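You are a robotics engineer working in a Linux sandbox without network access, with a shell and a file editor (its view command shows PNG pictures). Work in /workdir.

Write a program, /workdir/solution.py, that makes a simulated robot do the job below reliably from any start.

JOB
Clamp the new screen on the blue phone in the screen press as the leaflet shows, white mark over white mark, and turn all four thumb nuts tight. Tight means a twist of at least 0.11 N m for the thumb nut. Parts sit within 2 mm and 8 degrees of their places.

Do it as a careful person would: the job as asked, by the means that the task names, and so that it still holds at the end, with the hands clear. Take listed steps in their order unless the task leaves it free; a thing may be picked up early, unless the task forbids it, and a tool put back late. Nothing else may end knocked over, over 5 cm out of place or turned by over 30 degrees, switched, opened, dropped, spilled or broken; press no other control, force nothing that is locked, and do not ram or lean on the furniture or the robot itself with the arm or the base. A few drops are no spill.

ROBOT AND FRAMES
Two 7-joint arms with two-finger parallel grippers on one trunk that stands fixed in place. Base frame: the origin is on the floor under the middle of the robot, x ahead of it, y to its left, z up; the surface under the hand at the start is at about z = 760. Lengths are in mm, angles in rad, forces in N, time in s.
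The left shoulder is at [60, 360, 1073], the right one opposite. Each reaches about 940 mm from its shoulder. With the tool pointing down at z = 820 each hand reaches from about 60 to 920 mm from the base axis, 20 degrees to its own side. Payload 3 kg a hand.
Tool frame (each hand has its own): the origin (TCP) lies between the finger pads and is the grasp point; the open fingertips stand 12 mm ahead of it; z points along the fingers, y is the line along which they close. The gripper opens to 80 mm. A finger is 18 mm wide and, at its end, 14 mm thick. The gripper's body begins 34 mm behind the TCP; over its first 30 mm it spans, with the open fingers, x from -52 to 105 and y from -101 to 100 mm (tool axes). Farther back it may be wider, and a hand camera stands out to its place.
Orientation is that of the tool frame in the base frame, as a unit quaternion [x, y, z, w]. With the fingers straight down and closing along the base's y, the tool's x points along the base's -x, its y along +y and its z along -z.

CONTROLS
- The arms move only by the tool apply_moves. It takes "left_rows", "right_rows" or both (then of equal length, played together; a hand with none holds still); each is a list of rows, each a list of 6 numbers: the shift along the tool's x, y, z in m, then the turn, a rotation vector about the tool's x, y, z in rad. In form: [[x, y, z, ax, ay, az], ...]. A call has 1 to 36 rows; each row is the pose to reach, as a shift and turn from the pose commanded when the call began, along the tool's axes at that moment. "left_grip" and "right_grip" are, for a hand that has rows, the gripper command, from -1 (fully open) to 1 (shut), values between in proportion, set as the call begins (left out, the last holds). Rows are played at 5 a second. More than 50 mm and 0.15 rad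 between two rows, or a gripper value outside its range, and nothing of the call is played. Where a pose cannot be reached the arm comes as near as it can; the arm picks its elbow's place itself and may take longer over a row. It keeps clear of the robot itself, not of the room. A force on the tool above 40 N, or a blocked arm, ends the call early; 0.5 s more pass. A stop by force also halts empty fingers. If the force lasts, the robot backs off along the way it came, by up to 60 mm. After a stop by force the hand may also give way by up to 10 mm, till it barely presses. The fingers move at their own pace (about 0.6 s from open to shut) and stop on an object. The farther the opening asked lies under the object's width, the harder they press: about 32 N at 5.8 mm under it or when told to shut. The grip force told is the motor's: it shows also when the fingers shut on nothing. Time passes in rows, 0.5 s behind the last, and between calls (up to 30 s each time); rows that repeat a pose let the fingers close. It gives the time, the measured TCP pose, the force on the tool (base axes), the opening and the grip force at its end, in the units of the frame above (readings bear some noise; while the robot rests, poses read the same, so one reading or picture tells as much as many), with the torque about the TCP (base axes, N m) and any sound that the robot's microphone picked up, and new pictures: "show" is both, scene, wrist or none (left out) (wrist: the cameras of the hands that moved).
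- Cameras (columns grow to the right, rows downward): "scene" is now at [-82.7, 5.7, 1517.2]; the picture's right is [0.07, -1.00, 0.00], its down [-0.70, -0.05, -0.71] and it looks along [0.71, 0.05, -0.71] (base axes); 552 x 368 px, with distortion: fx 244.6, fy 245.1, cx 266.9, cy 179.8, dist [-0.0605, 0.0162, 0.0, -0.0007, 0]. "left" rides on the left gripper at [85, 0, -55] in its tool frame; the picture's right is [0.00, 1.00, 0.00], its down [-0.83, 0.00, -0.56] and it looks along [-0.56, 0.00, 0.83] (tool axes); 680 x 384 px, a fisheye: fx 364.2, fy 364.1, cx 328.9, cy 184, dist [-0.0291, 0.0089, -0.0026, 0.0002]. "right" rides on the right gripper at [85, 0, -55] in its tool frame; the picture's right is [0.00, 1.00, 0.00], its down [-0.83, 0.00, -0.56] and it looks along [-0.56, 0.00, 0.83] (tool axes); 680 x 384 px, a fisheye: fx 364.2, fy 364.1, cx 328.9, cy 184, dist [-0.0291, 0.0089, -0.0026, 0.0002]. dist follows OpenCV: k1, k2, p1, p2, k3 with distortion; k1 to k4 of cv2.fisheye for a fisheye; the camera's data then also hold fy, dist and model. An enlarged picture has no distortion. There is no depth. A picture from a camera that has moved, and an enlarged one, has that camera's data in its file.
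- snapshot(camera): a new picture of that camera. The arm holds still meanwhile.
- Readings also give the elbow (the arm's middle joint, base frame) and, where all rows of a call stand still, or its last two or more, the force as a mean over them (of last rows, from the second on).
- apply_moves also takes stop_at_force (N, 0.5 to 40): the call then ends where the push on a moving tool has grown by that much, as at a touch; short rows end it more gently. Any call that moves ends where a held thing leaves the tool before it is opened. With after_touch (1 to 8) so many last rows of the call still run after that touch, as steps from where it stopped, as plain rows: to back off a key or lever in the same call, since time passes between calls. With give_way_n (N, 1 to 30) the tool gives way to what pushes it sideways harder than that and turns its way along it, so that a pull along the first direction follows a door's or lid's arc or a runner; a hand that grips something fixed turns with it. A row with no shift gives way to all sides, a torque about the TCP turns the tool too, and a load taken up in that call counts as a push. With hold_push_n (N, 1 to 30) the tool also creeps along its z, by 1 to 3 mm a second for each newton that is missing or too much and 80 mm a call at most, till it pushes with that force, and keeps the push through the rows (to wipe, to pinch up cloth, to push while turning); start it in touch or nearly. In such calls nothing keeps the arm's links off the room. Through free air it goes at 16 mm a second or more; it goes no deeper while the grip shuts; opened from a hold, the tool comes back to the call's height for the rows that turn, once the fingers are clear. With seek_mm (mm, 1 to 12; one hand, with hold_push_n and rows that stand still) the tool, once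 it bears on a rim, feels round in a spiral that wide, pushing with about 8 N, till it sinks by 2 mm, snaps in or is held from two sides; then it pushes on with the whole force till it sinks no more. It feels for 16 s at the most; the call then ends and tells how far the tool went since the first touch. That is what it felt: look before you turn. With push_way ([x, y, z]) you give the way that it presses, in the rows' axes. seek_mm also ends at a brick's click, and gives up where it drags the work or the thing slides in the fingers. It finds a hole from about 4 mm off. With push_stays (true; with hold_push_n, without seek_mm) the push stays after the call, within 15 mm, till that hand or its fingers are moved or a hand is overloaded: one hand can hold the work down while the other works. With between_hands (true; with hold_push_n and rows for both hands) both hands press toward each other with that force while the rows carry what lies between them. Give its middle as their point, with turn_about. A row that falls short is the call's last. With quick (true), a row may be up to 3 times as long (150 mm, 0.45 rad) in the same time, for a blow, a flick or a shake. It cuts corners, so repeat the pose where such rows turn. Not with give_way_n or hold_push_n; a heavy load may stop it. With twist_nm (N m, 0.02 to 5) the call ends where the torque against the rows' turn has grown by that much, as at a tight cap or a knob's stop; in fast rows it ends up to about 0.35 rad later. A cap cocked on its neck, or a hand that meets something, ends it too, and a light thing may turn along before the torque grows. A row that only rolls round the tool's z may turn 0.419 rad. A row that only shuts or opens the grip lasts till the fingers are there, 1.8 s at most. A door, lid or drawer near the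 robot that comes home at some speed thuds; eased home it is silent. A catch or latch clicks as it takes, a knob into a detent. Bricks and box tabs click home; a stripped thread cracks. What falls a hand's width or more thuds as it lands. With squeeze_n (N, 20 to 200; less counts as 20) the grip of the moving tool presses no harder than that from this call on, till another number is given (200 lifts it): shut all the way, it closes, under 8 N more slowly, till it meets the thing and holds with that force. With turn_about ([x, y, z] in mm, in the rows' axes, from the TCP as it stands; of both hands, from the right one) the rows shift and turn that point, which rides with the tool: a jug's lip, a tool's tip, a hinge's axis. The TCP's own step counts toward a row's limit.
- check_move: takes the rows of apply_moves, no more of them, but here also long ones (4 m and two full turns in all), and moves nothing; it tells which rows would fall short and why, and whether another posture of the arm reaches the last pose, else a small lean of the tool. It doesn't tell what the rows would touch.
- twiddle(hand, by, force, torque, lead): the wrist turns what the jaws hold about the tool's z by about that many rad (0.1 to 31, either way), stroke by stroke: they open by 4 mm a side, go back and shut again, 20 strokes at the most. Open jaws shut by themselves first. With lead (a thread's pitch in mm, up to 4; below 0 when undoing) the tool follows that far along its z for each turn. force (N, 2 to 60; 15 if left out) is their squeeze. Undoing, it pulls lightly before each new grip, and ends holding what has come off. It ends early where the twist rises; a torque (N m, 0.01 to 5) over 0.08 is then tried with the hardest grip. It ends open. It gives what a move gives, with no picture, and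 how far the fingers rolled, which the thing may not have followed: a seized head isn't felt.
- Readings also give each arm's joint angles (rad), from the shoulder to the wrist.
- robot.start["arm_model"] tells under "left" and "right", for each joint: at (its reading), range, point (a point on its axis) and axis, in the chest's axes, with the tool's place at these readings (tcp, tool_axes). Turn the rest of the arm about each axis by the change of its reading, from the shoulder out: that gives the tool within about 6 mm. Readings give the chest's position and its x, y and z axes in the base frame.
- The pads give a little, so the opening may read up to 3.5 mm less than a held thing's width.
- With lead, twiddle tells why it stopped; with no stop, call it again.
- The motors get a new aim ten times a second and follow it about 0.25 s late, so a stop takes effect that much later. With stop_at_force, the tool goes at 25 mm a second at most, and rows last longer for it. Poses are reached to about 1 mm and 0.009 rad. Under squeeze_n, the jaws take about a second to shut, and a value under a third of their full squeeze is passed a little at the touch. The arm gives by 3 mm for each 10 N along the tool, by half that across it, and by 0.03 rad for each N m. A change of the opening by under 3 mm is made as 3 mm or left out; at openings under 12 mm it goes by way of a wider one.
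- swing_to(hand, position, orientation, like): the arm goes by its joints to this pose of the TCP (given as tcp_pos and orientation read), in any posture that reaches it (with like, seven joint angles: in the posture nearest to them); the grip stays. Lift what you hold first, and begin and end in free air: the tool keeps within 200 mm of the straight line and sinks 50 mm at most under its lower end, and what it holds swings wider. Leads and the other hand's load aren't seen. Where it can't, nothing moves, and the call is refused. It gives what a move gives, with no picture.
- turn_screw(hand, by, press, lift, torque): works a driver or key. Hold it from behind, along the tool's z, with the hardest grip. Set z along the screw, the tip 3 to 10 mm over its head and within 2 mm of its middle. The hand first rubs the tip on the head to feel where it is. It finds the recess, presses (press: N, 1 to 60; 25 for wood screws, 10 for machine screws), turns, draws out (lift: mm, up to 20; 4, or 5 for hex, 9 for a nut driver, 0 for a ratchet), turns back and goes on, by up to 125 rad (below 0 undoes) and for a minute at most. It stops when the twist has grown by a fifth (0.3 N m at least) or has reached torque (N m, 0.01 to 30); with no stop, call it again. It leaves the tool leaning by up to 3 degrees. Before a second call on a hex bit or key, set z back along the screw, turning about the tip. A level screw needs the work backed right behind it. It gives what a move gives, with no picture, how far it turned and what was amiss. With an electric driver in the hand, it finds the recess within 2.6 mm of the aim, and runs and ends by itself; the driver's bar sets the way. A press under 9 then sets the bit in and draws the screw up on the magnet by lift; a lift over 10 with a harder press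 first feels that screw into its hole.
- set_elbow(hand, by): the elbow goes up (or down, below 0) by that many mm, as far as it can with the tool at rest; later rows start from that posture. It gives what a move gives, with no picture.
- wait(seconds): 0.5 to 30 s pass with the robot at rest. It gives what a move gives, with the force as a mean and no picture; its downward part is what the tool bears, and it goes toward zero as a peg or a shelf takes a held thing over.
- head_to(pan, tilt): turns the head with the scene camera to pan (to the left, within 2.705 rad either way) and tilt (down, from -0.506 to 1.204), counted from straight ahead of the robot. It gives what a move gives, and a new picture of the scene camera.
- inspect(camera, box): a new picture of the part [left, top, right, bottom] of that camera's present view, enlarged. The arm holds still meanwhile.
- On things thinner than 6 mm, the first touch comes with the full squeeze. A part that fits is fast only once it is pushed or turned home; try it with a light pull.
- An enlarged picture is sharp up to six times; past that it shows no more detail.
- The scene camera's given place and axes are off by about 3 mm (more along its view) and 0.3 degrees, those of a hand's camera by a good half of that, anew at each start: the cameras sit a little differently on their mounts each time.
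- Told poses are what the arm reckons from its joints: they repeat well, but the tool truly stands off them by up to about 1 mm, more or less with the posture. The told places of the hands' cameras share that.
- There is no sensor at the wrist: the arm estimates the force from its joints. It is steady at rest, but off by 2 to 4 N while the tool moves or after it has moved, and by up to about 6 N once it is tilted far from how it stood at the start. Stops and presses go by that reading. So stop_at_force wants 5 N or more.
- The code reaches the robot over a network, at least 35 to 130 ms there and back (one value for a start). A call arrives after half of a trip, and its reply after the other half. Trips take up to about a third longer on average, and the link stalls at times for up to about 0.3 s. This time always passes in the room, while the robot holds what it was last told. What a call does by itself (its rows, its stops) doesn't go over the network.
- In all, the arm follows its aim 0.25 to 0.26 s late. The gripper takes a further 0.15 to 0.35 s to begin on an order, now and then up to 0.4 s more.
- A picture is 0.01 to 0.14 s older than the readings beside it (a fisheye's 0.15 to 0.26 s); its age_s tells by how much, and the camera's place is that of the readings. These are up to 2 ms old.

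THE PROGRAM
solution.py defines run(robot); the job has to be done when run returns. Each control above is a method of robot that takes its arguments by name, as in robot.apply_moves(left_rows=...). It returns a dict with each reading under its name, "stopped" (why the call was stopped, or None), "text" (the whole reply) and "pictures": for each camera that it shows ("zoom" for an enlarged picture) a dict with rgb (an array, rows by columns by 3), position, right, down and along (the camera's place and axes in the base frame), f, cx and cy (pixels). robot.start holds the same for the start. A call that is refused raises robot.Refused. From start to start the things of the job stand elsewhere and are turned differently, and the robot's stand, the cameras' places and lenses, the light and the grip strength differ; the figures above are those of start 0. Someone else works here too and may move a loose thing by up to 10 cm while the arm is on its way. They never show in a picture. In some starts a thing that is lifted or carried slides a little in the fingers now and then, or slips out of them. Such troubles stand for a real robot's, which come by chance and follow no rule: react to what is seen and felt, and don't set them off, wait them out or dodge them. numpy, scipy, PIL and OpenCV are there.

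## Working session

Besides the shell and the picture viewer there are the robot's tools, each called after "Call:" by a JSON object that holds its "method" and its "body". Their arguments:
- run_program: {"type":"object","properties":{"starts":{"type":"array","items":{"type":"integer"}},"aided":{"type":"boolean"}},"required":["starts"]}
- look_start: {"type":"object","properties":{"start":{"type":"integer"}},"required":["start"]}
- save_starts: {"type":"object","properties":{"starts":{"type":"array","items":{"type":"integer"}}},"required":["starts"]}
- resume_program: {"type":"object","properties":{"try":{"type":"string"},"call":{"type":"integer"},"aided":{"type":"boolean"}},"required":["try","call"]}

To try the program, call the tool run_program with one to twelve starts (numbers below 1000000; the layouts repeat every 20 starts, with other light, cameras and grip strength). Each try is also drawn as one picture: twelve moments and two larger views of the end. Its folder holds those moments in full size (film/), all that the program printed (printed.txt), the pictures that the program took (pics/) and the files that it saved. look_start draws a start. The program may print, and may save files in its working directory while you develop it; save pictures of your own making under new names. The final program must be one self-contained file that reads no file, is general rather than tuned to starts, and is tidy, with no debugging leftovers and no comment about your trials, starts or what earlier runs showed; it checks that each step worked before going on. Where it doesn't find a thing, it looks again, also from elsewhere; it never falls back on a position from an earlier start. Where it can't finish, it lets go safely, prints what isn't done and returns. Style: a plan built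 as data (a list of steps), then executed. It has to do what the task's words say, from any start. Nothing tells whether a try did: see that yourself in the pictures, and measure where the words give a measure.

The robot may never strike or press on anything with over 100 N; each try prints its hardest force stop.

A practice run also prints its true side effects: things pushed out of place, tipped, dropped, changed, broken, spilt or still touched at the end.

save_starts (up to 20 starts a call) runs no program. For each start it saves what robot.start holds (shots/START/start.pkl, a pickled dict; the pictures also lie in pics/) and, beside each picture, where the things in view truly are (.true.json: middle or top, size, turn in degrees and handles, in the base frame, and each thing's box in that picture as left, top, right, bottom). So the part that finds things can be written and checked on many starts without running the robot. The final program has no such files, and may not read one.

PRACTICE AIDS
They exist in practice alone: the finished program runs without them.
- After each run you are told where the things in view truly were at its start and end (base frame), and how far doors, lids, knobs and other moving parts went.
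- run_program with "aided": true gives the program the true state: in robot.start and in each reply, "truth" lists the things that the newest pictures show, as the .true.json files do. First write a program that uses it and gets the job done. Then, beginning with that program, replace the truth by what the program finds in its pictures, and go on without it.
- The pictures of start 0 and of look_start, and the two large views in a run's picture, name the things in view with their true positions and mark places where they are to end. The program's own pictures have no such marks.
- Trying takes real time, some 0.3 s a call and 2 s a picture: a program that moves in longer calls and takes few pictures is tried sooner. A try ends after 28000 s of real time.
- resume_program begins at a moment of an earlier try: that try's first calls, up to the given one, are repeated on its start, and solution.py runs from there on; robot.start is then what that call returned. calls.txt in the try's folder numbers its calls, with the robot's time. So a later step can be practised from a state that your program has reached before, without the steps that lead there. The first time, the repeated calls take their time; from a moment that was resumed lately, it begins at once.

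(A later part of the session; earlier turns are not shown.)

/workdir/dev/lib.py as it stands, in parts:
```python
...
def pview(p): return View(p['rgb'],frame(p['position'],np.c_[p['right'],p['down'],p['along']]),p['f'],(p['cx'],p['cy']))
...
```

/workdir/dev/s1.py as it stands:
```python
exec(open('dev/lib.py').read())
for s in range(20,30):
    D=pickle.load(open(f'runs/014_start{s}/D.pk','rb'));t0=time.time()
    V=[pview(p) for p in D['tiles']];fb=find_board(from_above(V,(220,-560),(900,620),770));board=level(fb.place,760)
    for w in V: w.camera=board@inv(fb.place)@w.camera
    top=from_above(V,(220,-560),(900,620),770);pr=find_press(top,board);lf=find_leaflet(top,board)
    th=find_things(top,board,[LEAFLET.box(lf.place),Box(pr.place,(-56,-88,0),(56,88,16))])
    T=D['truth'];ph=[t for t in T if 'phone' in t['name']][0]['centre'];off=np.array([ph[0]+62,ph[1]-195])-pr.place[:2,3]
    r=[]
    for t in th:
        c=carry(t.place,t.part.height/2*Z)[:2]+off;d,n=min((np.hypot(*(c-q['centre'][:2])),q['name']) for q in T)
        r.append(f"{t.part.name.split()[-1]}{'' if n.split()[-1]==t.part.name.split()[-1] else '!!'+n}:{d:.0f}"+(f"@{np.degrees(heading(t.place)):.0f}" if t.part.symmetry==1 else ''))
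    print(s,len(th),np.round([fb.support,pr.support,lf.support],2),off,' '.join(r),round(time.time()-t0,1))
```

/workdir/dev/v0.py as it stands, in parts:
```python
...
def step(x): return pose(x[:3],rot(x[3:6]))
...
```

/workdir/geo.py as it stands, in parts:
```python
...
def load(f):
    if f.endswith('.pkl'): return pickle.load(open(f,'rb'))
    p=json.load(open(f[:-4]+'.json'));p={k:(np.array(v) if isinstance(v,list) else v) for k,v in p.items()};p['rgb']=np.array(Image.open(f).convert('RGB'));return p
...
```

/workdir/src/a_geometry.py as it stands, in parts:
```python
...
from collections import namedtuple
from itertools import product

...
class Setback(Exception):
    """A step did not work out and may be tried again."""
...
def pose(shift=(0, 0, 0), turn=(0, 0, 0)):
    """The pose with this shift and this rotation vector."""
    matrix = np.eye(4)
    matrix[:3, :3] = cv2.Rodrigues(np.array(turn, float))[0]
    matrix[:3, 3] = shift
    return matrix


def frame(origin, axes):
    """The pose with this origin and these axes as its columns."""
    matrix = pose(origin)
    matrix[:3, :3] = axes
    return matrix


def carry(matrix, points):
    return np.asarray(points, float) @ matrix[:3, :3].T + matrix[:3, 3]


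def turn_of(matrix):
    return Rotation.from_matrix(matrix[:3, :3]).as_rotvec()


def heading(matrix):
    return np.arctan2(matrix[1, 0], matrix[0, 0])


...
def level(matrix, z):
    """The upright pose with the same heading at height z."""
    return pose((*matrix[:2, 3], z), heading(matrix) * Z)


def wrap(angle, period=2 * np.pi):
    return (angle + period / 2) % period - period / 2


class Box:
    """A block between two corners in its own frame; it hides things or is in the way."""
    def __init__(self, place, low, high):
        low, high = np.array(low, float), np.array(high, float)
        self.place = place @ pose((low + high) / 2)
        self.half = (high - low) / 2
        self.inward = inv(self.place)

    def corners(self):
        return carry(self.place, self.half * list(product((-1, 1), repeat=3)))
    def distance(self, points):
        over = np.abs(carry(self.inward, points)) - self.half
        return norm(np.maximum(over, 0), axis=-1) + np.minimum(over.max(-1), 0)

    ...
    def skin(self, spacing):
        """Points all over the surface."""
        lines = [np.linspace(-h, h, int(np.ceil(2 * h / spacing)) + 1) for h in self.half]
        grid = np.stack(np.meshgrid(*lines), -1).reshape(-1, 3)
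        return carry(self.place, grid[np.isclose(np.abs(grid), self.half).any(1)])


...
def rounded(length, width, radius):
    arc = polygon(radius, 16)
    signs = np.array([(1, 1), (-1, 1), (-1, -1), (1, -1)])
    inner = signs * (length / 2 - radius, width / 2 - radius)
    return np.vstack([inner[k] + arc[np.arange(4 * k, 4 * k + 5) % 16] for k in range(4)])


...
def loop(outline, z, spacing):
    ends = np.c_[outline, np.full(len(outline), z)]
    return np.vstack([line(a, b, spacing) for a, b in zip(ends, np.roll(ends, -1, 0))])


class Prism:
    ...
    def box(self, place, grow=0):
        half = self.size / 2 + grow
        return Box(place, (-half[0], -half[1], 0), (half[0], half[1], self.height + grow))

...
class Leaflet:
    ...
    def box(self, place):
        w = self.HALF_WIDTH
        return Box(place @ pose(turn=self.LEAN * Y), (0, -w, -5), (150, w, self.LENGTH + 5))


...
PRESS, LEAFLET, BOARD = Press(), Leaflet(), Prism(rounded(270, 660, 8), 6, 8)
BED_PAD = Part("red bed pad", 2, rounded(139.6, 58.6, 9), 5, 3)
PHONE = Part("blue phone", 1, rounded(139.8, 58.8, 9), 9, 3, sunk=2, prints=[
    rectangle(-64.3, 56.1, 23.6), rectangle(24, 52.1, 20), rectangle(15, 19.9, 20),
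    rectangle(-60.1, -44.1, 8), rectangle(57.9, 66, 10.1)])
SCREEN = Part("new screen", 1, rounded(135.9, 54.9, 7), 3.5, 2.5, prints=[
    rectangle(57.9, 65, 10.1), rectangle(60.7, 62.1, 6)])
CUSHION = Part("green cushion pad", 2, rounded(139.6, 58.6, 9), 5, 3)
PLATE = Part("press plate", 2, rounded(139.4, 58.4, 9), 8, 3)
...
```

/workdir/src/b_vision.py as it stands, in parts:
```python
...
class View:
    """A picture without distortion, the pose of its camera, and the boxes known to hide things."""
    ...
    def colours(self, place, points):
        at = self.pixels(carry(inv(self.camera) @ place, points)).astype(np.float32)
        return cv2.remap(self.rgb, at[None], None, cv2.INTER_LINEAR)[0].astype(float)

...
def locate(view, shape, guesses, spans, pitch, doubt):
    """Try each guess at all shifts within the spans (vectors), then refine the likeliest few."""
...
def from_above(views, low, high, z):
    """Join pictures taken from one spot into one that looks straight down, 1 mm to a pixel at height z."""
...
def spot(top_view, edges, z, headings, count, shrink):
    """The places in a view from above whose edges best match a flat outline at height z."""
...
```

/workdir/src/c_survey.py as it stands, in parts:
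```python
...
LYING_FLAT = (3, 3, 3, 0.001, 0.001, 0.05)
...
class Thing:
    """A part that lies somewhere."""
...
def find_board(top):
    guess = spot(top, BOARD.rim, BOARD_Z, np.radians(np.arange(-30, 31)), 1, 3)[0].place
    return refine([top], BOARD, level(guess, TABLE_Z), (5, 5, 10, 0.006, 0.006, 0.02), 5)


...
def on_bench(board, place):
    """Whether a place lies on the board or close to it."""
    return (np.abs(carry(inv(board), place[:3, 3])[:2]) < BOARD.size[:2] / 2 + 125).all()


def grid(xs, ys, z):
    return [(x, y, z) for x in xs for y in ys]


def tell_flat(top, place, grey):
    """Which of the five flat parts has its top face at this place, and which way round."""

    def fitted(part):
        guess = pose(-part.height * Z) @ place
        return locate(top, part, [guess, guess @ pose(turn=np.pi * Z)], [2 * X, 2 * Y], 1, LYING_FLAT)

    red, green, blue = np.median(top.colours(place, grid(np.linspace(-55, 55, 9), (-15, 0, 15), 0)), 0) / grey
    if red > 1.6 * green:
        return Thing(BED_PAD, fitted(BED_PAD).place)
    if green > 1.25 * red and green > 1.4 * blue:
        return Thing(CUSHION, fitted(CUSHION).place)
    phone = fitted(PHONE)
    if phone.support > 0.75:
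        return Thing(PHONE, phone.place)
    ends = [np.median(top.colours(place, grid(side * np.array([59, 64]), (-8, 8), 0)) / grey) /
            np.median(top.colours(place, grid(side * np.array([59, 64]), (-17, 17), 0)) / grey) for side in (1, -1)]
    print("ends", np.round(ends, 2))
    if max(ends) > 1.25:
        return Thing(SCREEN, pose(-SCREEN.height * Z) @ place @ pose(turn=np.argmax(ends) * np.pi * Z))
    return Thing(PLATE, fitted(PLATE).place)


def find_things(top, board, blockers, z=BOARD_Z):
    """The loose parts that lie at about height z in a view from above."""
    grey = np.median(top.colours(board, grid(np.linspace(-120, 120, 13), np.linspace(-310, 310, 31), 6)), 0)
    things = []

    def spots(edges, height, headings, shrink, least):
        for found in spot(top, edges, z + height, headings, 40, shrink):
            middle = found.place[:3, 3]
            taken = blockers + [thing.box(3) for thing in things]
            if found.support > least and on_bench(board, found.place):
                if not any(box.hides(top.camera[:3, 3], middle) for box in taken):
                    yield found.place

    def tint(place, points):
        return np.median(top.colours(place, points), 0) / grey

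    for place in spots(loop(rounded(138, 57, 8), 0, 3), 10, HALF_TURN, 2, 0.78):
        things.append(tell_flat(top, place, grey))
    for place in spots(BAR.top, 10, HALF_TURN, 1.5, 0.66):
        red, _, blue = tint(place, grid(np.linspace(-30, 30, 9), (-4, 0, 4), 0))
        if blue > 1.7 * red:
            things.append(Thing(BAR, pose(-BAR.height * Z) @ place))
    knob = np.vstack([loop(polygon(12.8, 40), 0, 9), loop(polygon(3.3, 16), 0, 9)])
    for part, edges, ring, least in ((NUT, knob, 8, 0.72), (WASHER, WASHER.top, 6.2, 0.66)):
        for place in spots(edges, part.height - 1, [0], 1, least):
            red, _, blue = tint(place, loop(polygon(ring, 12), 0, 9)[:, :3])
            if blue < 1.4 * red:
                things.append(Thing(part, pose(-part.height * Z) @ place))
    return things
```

View /workdir/pics/a.png

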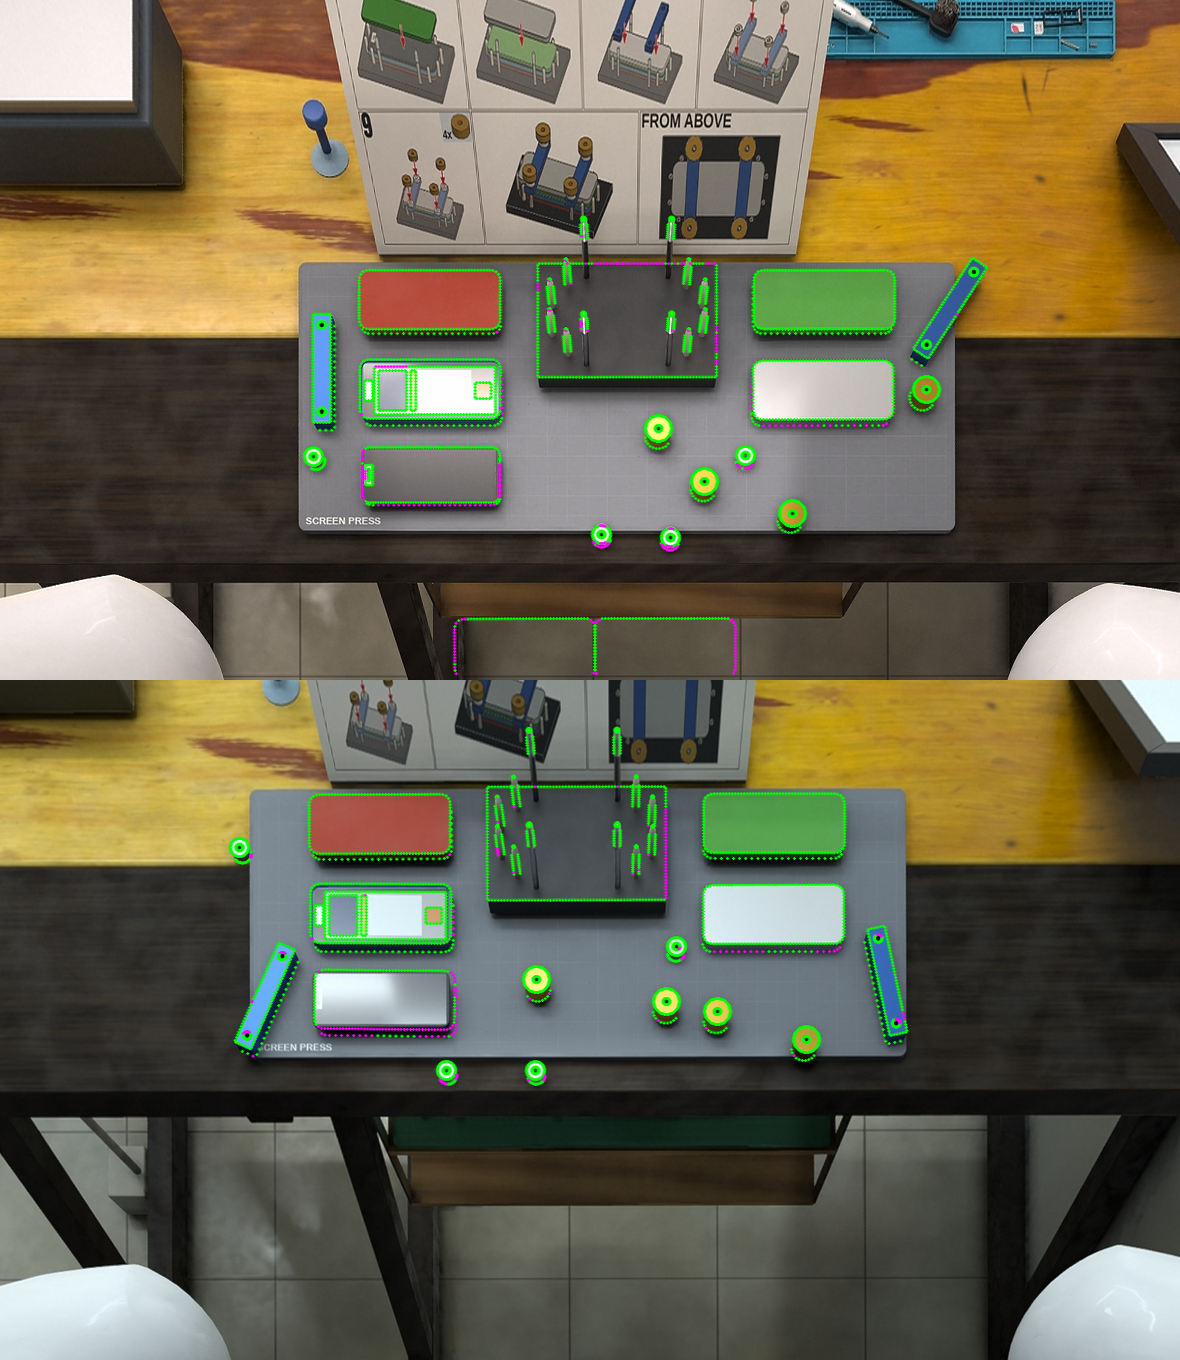

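```bash
cd /workdir; python3 - <<'EOF'
s=open('src/c_survey.py').read()
s=s.replace('''    return (np.abs(carry(inv(board), place[:3, 3])[:2]) < BOARD.size[:2] / 2 + 125).all()''','''    x, y, _ = carry(inv(board), place[:3, 3])
    return -200 < x < 260 and abs(y) < 455''')
a=s.index('def tell_flat');b=s.index('def find_things')
s=s[:a]+'''def tell_flat(top, place, grey):
    """Which of the five flat parts has its top face at this place, and which way round."""

    def fitted(part):
        guess = pose(-part.height * Z) @ place
        return locate(top, part, [guess, guess @ pose(turn=np.pi * Z)], [2 * X, 2 * Y], 1, LYING_FLAT)

    def tint(xs, ys):
        return np.median(top.colours(place, grid(xs, ys, 0)), 0) / grey

    along = np.linspace(-55, 55, 9)
    red, green, blue = tint(along, (-15, 0, 15))
    if red > 1.6 * green:
        part = BED_PAD
    elif green > 1.25 * red and green > 1.4 * blue:
        part = CUSHION
    elif fitted(PHONE).support > 0.75:
        part = PHONE
    else:
        mark = max(tint(xs, (-8, 8)).sum() / tint(xs, (-17, 17)).sum() for xs in ((59, 64), (-59, -64)))
        part = SCREEN if mark > 1.25 or tint(along, (-26, 26)).mean() < 1.1 else PLATE
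    return Thing(part, fitted(part).place)


'''+s[b:]
s=s.replace("HALF_TURN, 2, 0.78)","HALF_TURN, 2, 0.8)")
open('src/c_survey.py','w').write(s)
EOF
python3 dev/s1.py | cut -c1-150
cat > src/d_hand.py <<'EOF'


# ---------------------------------------------------------------------------------------- hands

DOWN = np.diag([-1.0, 1.0, -1.0, 1.0])
TIP = 12
SQUEEZE = 20
GUARD = 6


def tool_at(stance):
    """A stance is x, y, z, the unwrapped yaw, and the lean about the base's x and y."""
    return pose(stance[:3], (*stance[4:], 0)) @ pose(turn=stance[3] * Z) @ DOWN


def stance_of(tool, near_yaw):
    axis = np.cross(-Z, tool[:3, 2])
    lean = axis / np.sinc(np.arcsin(min(norm(axis), 1)) / np.pi)
    yaw = heading(pose(turn=-lean) @ tool @ DOWN)
    return np.array([*tool[:3, 3], near_yaw + wrap(yaw - near_yaw), *lean[:2]])


def between(stances, step, turn):
    """The stances after the first, with as many put between them as the step and the turn ask for."""
    path = []
    for start, end in zip(stances, stances[1:]):
        change = end - start
        count = max(1, int(np.ceil(max(norm(change[:3]) / step, (abs(change[3]) + norm(change[4:])) / turn))))
        path += [start + change * (k + 1) / count for k in range(count)]
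    return path


def finger_boxes(tool, opening):
    sections = ((9, 15, -6, TIP), (10, 21, -16, -6), (10, 27, -45, -16))
    return [Box(tool @ pose(turn=turn * Z), (-x, opening / 2, low), (x, opening / 2 + thick, high))
            for turn in (0, np.pi) for x, thick, low, high in sections]


@lru_cache(maxsize=None)
def hand_skin(opening):
    """Points all over the fingers, the gripper's body, its camera and the wrist, in the tool's frame."""
    body = (((-22, -90, -40), (22, 90, -33)), ((-22, -98, -45), (22, 98, -40)), ((-22, -102, -105), (22, 102, -45)),
            ((-52, -15, -82), (-22, 15, -45)), ((22, -14, -85), (108, 14, -47)))
    return np.vstack([box.skin(4) for box in finger_boxes(pose(), opening)] +
                     [Box(pose(), low, high).skin(12) for low, high in body] +
                     [Box(pose(), (-50, -50, -260), (50, 50, -105)).skin(35)])


def room(tool, opening, boxes):
    """How far the hand keeps from the nearest of the boxes."""
    points = carry(tool, hand_skin(round(opening)))
    low, high = points.min(0) - 12, points.max(0) + 12
    near = [box for box in boxes if (box.low < high).all() and (box.high > low).all()]
    inside = [points[((points > box.low - 12) & (points < box.high + 12)).all(1)] for box in near]
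    return min([12.0] + [box.distance(some).min() for box, some in zip(near, inside) if len(some)])


def camera_of(picture):
    return frame(picture["position"], np.c_[picture["right"], picture["down"], picture["along"]])


def zoom_box(lens, points):
    """The box of a camera's picture that holds these points, which are given in the camera's frame."""
    off_axis = np.maximum(norm(points[:, :2], axis=1), 1e-9)
    if lens.get("model") == "fisheye":
        radius, terms = np.minimum(np.arctan2(off_axis, points[:, 2]), 1.3), lens["dist"]
    else:
        radius, terms = off_axis / points[:, 2], lens["dist"][:2]
    radius = radius * np.polyval([*terms[::-1], 1], radius ** 2)
    at = lens["f"] * points[:, :2] * (radius / off_axis)[:, None] + (lens["cx"], lens["cy"])
    size = np.array(lens["rgb"].shape[1::-1])
    low, high = np.clip(at.min(0), 0, size - 20), np.clip(at.max(0), 20, size)
    return [int(v) for v in (*low, *np.maximum(high, low + 20))]


class Hand:
    """One arm with its gripper and its camera."""

    def __init__(self, robot, side):
        self.robot, self.side, self.sign = robot, side, 1 if side == "left" else -1
        self.read(robot.start)
        self.aim = self.stance
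        self.lens = robot.start["pictures"][side]
        self.mount = inv(self.tool) @ camera_of(self.lens)
        self.camera_error = np.zeros(6)
        self.calibrated = False
        self.steady = False

    def read(self, reply):
        axes = Rotation.from_quat(reply[f"{self.side}_orientation"]).as_matrix()
        self.tool = frame(reply[f"{self.side}_tcp_pos"], axes)
        self.opening = reply[f"{self.side}_gripper_width"]
        self.force = np.array(reply[f"{self.side}_wrist_force"])
        self.stance = stance_of(self.tool, self.bearing(self.tool) + self.sign * reply[f"{self.side}_joint angles"][6])

    def from_shoulder(self, tool):
        return carry(tool, -210 * Z)[:2] - (60, 360 * self.sign)

    def bearing(self, tool):
        return np.arctan2(*self.from_shoulder(tool)[::-1])

    def easy_yaw(self, tool):
        """The yaw that puts the wrist in the middle of its range."""
        return self.bearing(tool) - self.sign * np.pi / 4

    def stance_for(self, tool):
        return stance_of(tool, self.easy_yaw(tool))

    def strain(self, tool):
        """Zero for a pose that is easy to reach, growing toward the arm's limits."""
        reach, roll = norm(self.from_shoulder(tool)), abs(self.stance_for(tool)[3] - self.easy_yaw(tool))
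        if not 270 < reach < 830 or roll > 2.8:
            return np.inf
        return max(0, reach - 740) / 15 + max(0, 360 - reach) / 15 + 10 * max(0, roll - 2.2)

    def rows(self, start, stances):
        steps = [inv(tool_at(start)) @ tool_at(stance) for stance in stances]
        return [[float(v) for v in (*step[:3, 3] / 1000, *turn_of(step))] for step in steps]

    def can_follow(self, stances):
        path = between([self.aim, *stances], 400, 1.2)
        reply = self.robot.check_move(**{f"{self.side}_rows": self.rows(self.aim, path)})
        return "fall short" not in reply["text"]

    def move(self, stances, step=40, opening=None, **options):
        """Go through the stances. Returns why the move was stopped, or None."""
        if opening is not None:
            options[f"{self.side}_grip"] = float(np.clip(1 - opening / 40, -1, 1))
        path = between([self.aim, *stances], step, 0.14)
        self.steady = False
        while path:
            count = sum(1 for _ in takewhile(lambda stance: abs(stance[3] - self.aim[3]) < 2.9, path[:36]))
            reply = self.robot.apply_moves(**{f"{self.side}_rows": self.rows(self.aim, path[:count])}, **options)
            self.read(reply)
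            goal, path = path[count - 1], path[count:]
            if reply["stopped"] or norm(self.stance[:3] - goal[:3]) > 8:
                self.aim = self.stance
                return reply["stopped"] or "the arm fell short"
            self.aim = goal
        return None

    def go(self, *stances, **options):
        stopped = self.move(stances, **options)
        if stopped:
            raise Setback(f"the {self.side} arm was stopped: {stopped}")

    def feel_to(self, stance, slow=8):
        """Go straight to a stance under the force guard, the last mm slowly. Returns how far it fell short."""
        length = norm(stance[:3] - self.aim[:3])
        early = between([self.aim, stance + (self.aim - stance) * slow / length], 5, 0.1) if length > slow else []
        late = between([(early or [self.aim])[-1], stance], 2, 0.1)
        stopped = self.move(early + late, stop_at_force=GUARD)
        return norm(self.stance[:3] - stance[:3]) if stopped else 0.0

    def rest(self):
        """Let the arm come to rest, and bring the reckoned aim toward what it then reads."""
        if not self.steady:
            self.read(self.robot.wait(seconds=0.5))
            self.aim = self.aim + 0.2 * (self.stance - self.aim)
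            self.steady = True

    def grip(self, opening, squeeze=SQUEEZE):
        self.move([self.aim] * 3, opening=opening, squeeze_n=squeeze)

    def camera(self, tool, told_axes, error):
        """The true pose of the camera whose axes were told, given the error of its mount."""
        turn = tool[:3, :3] @ pose(turn=error[3:])[:3, :3] @ tool[:3, :3].T
        return frame(carry(tool, self.mount[:3, 3] + error[:3]), turn @ told_axes)

    def look(self, box, blockers=()):
        """An enlarged picture of a box."""
        self.rest()
        corners = carry(inv(self.tool @ self.mount), box.corners())
        picture = self.robot.inspect(camera=self.side, box=zoom_box(self.lens, corners))["pictures"]["zoom"]
        camera = self.camera(self.tool, camera_of(picture)[:3, :3], self.camera_error)
        blockers = finger_boxes(self.tool, self.opening) + list(blockers)
        return View(picture["rgb"], camera, picture["f"], (picture["cx"], picture["cy"]), blockers)
EOF
python3 - <<'EOF'
s=open('/workdir/src/a_geometry.py').read()
s=s.replace("from itertools import product","from functools import lru_cache\nfrom itertools import product, takewhile")
s=s.replace("""        self.inward = inv(self.place)
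""","""        self.inward = inv(self.place)
        self.low, self.high = self.corners().min(0), self.corners().max(0)
""")
open('/workdir/src/a_geometry.py','w').write(s)
EOF
```

```text
20 15 [0.86 0.91 1.  ] [ 0.09 -1.32] plate:0 pad:4 pad:3 phone:2@90 screen:4@90 bar:1 bar:1 nut:4 nut:3 nut:3 nut:2 washer:3 washer:3 washer:3 washer:
21 15 [0.81 0.94 0.99] [-3.03 -7.41] plate:1 pad:3 pad:3 phone:3@90 screen:3@90 bar:3 bar:1 nut:3 nut:3 nut:4 nut:1 washer:3 washer:3 washer:4 washer:
22 15 [0.92 0.86 1.  ] [-0.13 -3.48] plate:1 pad:2 pad:4 phone:2@90 screen:3@90 bar:2 bar:3 nut:3 nut:3 nut:3 nut:4 washer:3 washer:3 washer:1 washer:
23 15 [0.77 0.91 0.99] [-5.2  -3.12] plate:1 pad:2 pad:3 phone:1@90 plate!!new screen:4 bar:3 bar:2 nut:3 nut:3 nut:2 nut:3 washer:2 washer:5 washer:4
24 15 [0.83 0.91 1.  ] [ 4.49 -5.93] plate:1 pad:1 pad:2 phone:0@90 screen:0@90 bar:1 bar:1 nut:2 nut:2 nut:2 nut:5 washer:2 washer:3 washer:3 washer:
25 15 [0.81 0.91 0.99] [-0.61 -1.31] plate:1 pad:2 phone:1@90 pad:2 screen:3@90 bar:3 bar:1 nut:2 nut:3 nut:2 nut:6 washer:1 washer:3 washer:2 washer:
26 15 [0.82 0.89 0.99] [7.01 1.04] plate:3 pad:2 pad:2 phone:2@90 screen:2@90 bar:2 bar:3 nut:3 nut:2 nut:1 nut:4 washer:2 washer:2 washer:2 washer:2 
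27 15 [0.8  0.84 1.  ] [-0.32  5.24] plate:1 phone:2@90 pad:1 pad:2 screen:2@90 bar:2 bar:1 nut:3 nut:0 nut:2 nut:5 washer:1 washer:2 washer:2 washer:
28 15 [0.76 0.92 0.99] [-2.85 -0.62] plate:3 pad:3 pad:1 phone:3@90 screen:3@90 bar:2 bar:2 nut:3 nut:3 nut:6 nut:2 washer:1 washer:2 washer:1 washer:
29 15 [0.71 0.84 1.  ] [3.15 1.68] plate:0 pad:2 phone:1@90 pad:2 screen:1@90 bar:2 bar:3 nut:2 nut:2 nut:2 nut:2 washer:2 washer:2 washer:3 washer:0 
```

```bash
cd /workdir; cat > dev/s3.py <<'EOF'
exec(open('dev/lib.py').read())
import os
for s in range(20,30):
    D=pickle.load(open(f'runs/014_start{s}/D.pk','rb'));t0=time.time()
    V=[pview(p) for p in D['tiles']];fb=find_board(from_above(V,(220,-560),(900,620),770));board=level(fb.place,760)
    for w in V: w.camera=board@inv(fb.place)@w.camera
    top=from_above(V,(220,-560),(900,620),770)
    grey = np.median(top.colours(board, grid(np.linspace(-120, 120, 13), np.linspace(-310, 310, 31), 6)), 0)
    r=[]
    for f in [f for f in spot(top,loop(rounded(138,57,8),0,3),776,HALF_TURN,20,2) if on_bench(board,f.place)][:5]:
        t=tell_flat(top,f.place,grey)
        if t.part in(SCREEN,PLATE):
            b=(top.colours(f.place,loop(rounded(132,51,6),0,3)[:,:3])/grey).mean(1)
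            P=pose(-8*Z)@f.place
            r.append((t.part.name,np.percentile(b,[10,25,50]).round(2).tolist(),round(locate(top,PLATE,[P],[2*X,2*Y],1,LYING_FLAT).support,2)))
    print(s,r)
EOF
python3 dev/s3.py
```

```text
20 [('press plate', [1.53, 1.55, 1.58], 0.91), ('new screen', [0.69, 0.82, 0.99], 0.63)]
21 [('press plate', [1.68, 1.68, 1.69], 0.96), ('new screen', [0.61, 0.66, 0.72], 0.71)]
22 [('press plate', [1.53, 1.56, 1.64], 0.86), ('new screen', [0.77, 0.81, 0.84], 0.66)]
23 [('press plate', [1.76, 1.77, 1.84], 0.9), ('press plate', [0.64, 0.83, 1.0], 0.5)]
24 [('press plate', [1.52, 1.62, 1.7], 0.97), ('new screen', [0.71, 0.73, 0.75], 0.63)]
25 [('press plate', [1.64, 1.76, 1.85], 0.84), ('new screen', [0.63, 0.67, 0.73], 0.63)]
26 [('press plate', [1.5, 1.51, 1.53], 0.87), ('new screen', [0.78, 0.79, 0.81], 0.66)]
27 [('press plate', [2.06, 2.07, 2.08], 0.85), ('new screen', [0.69, 0.71, 0.74], 0.68)]
28 [('press plate', [1.37, 1.38, 1.42], 0.87), ('new screen', [0.72, 0.74, 0.82], 0.77)]
29 [('press plate', [1.65, 1.68, 1.97], 0.99), ('new screen', [0.49, 0.56, 0.63], 0.63)]
```

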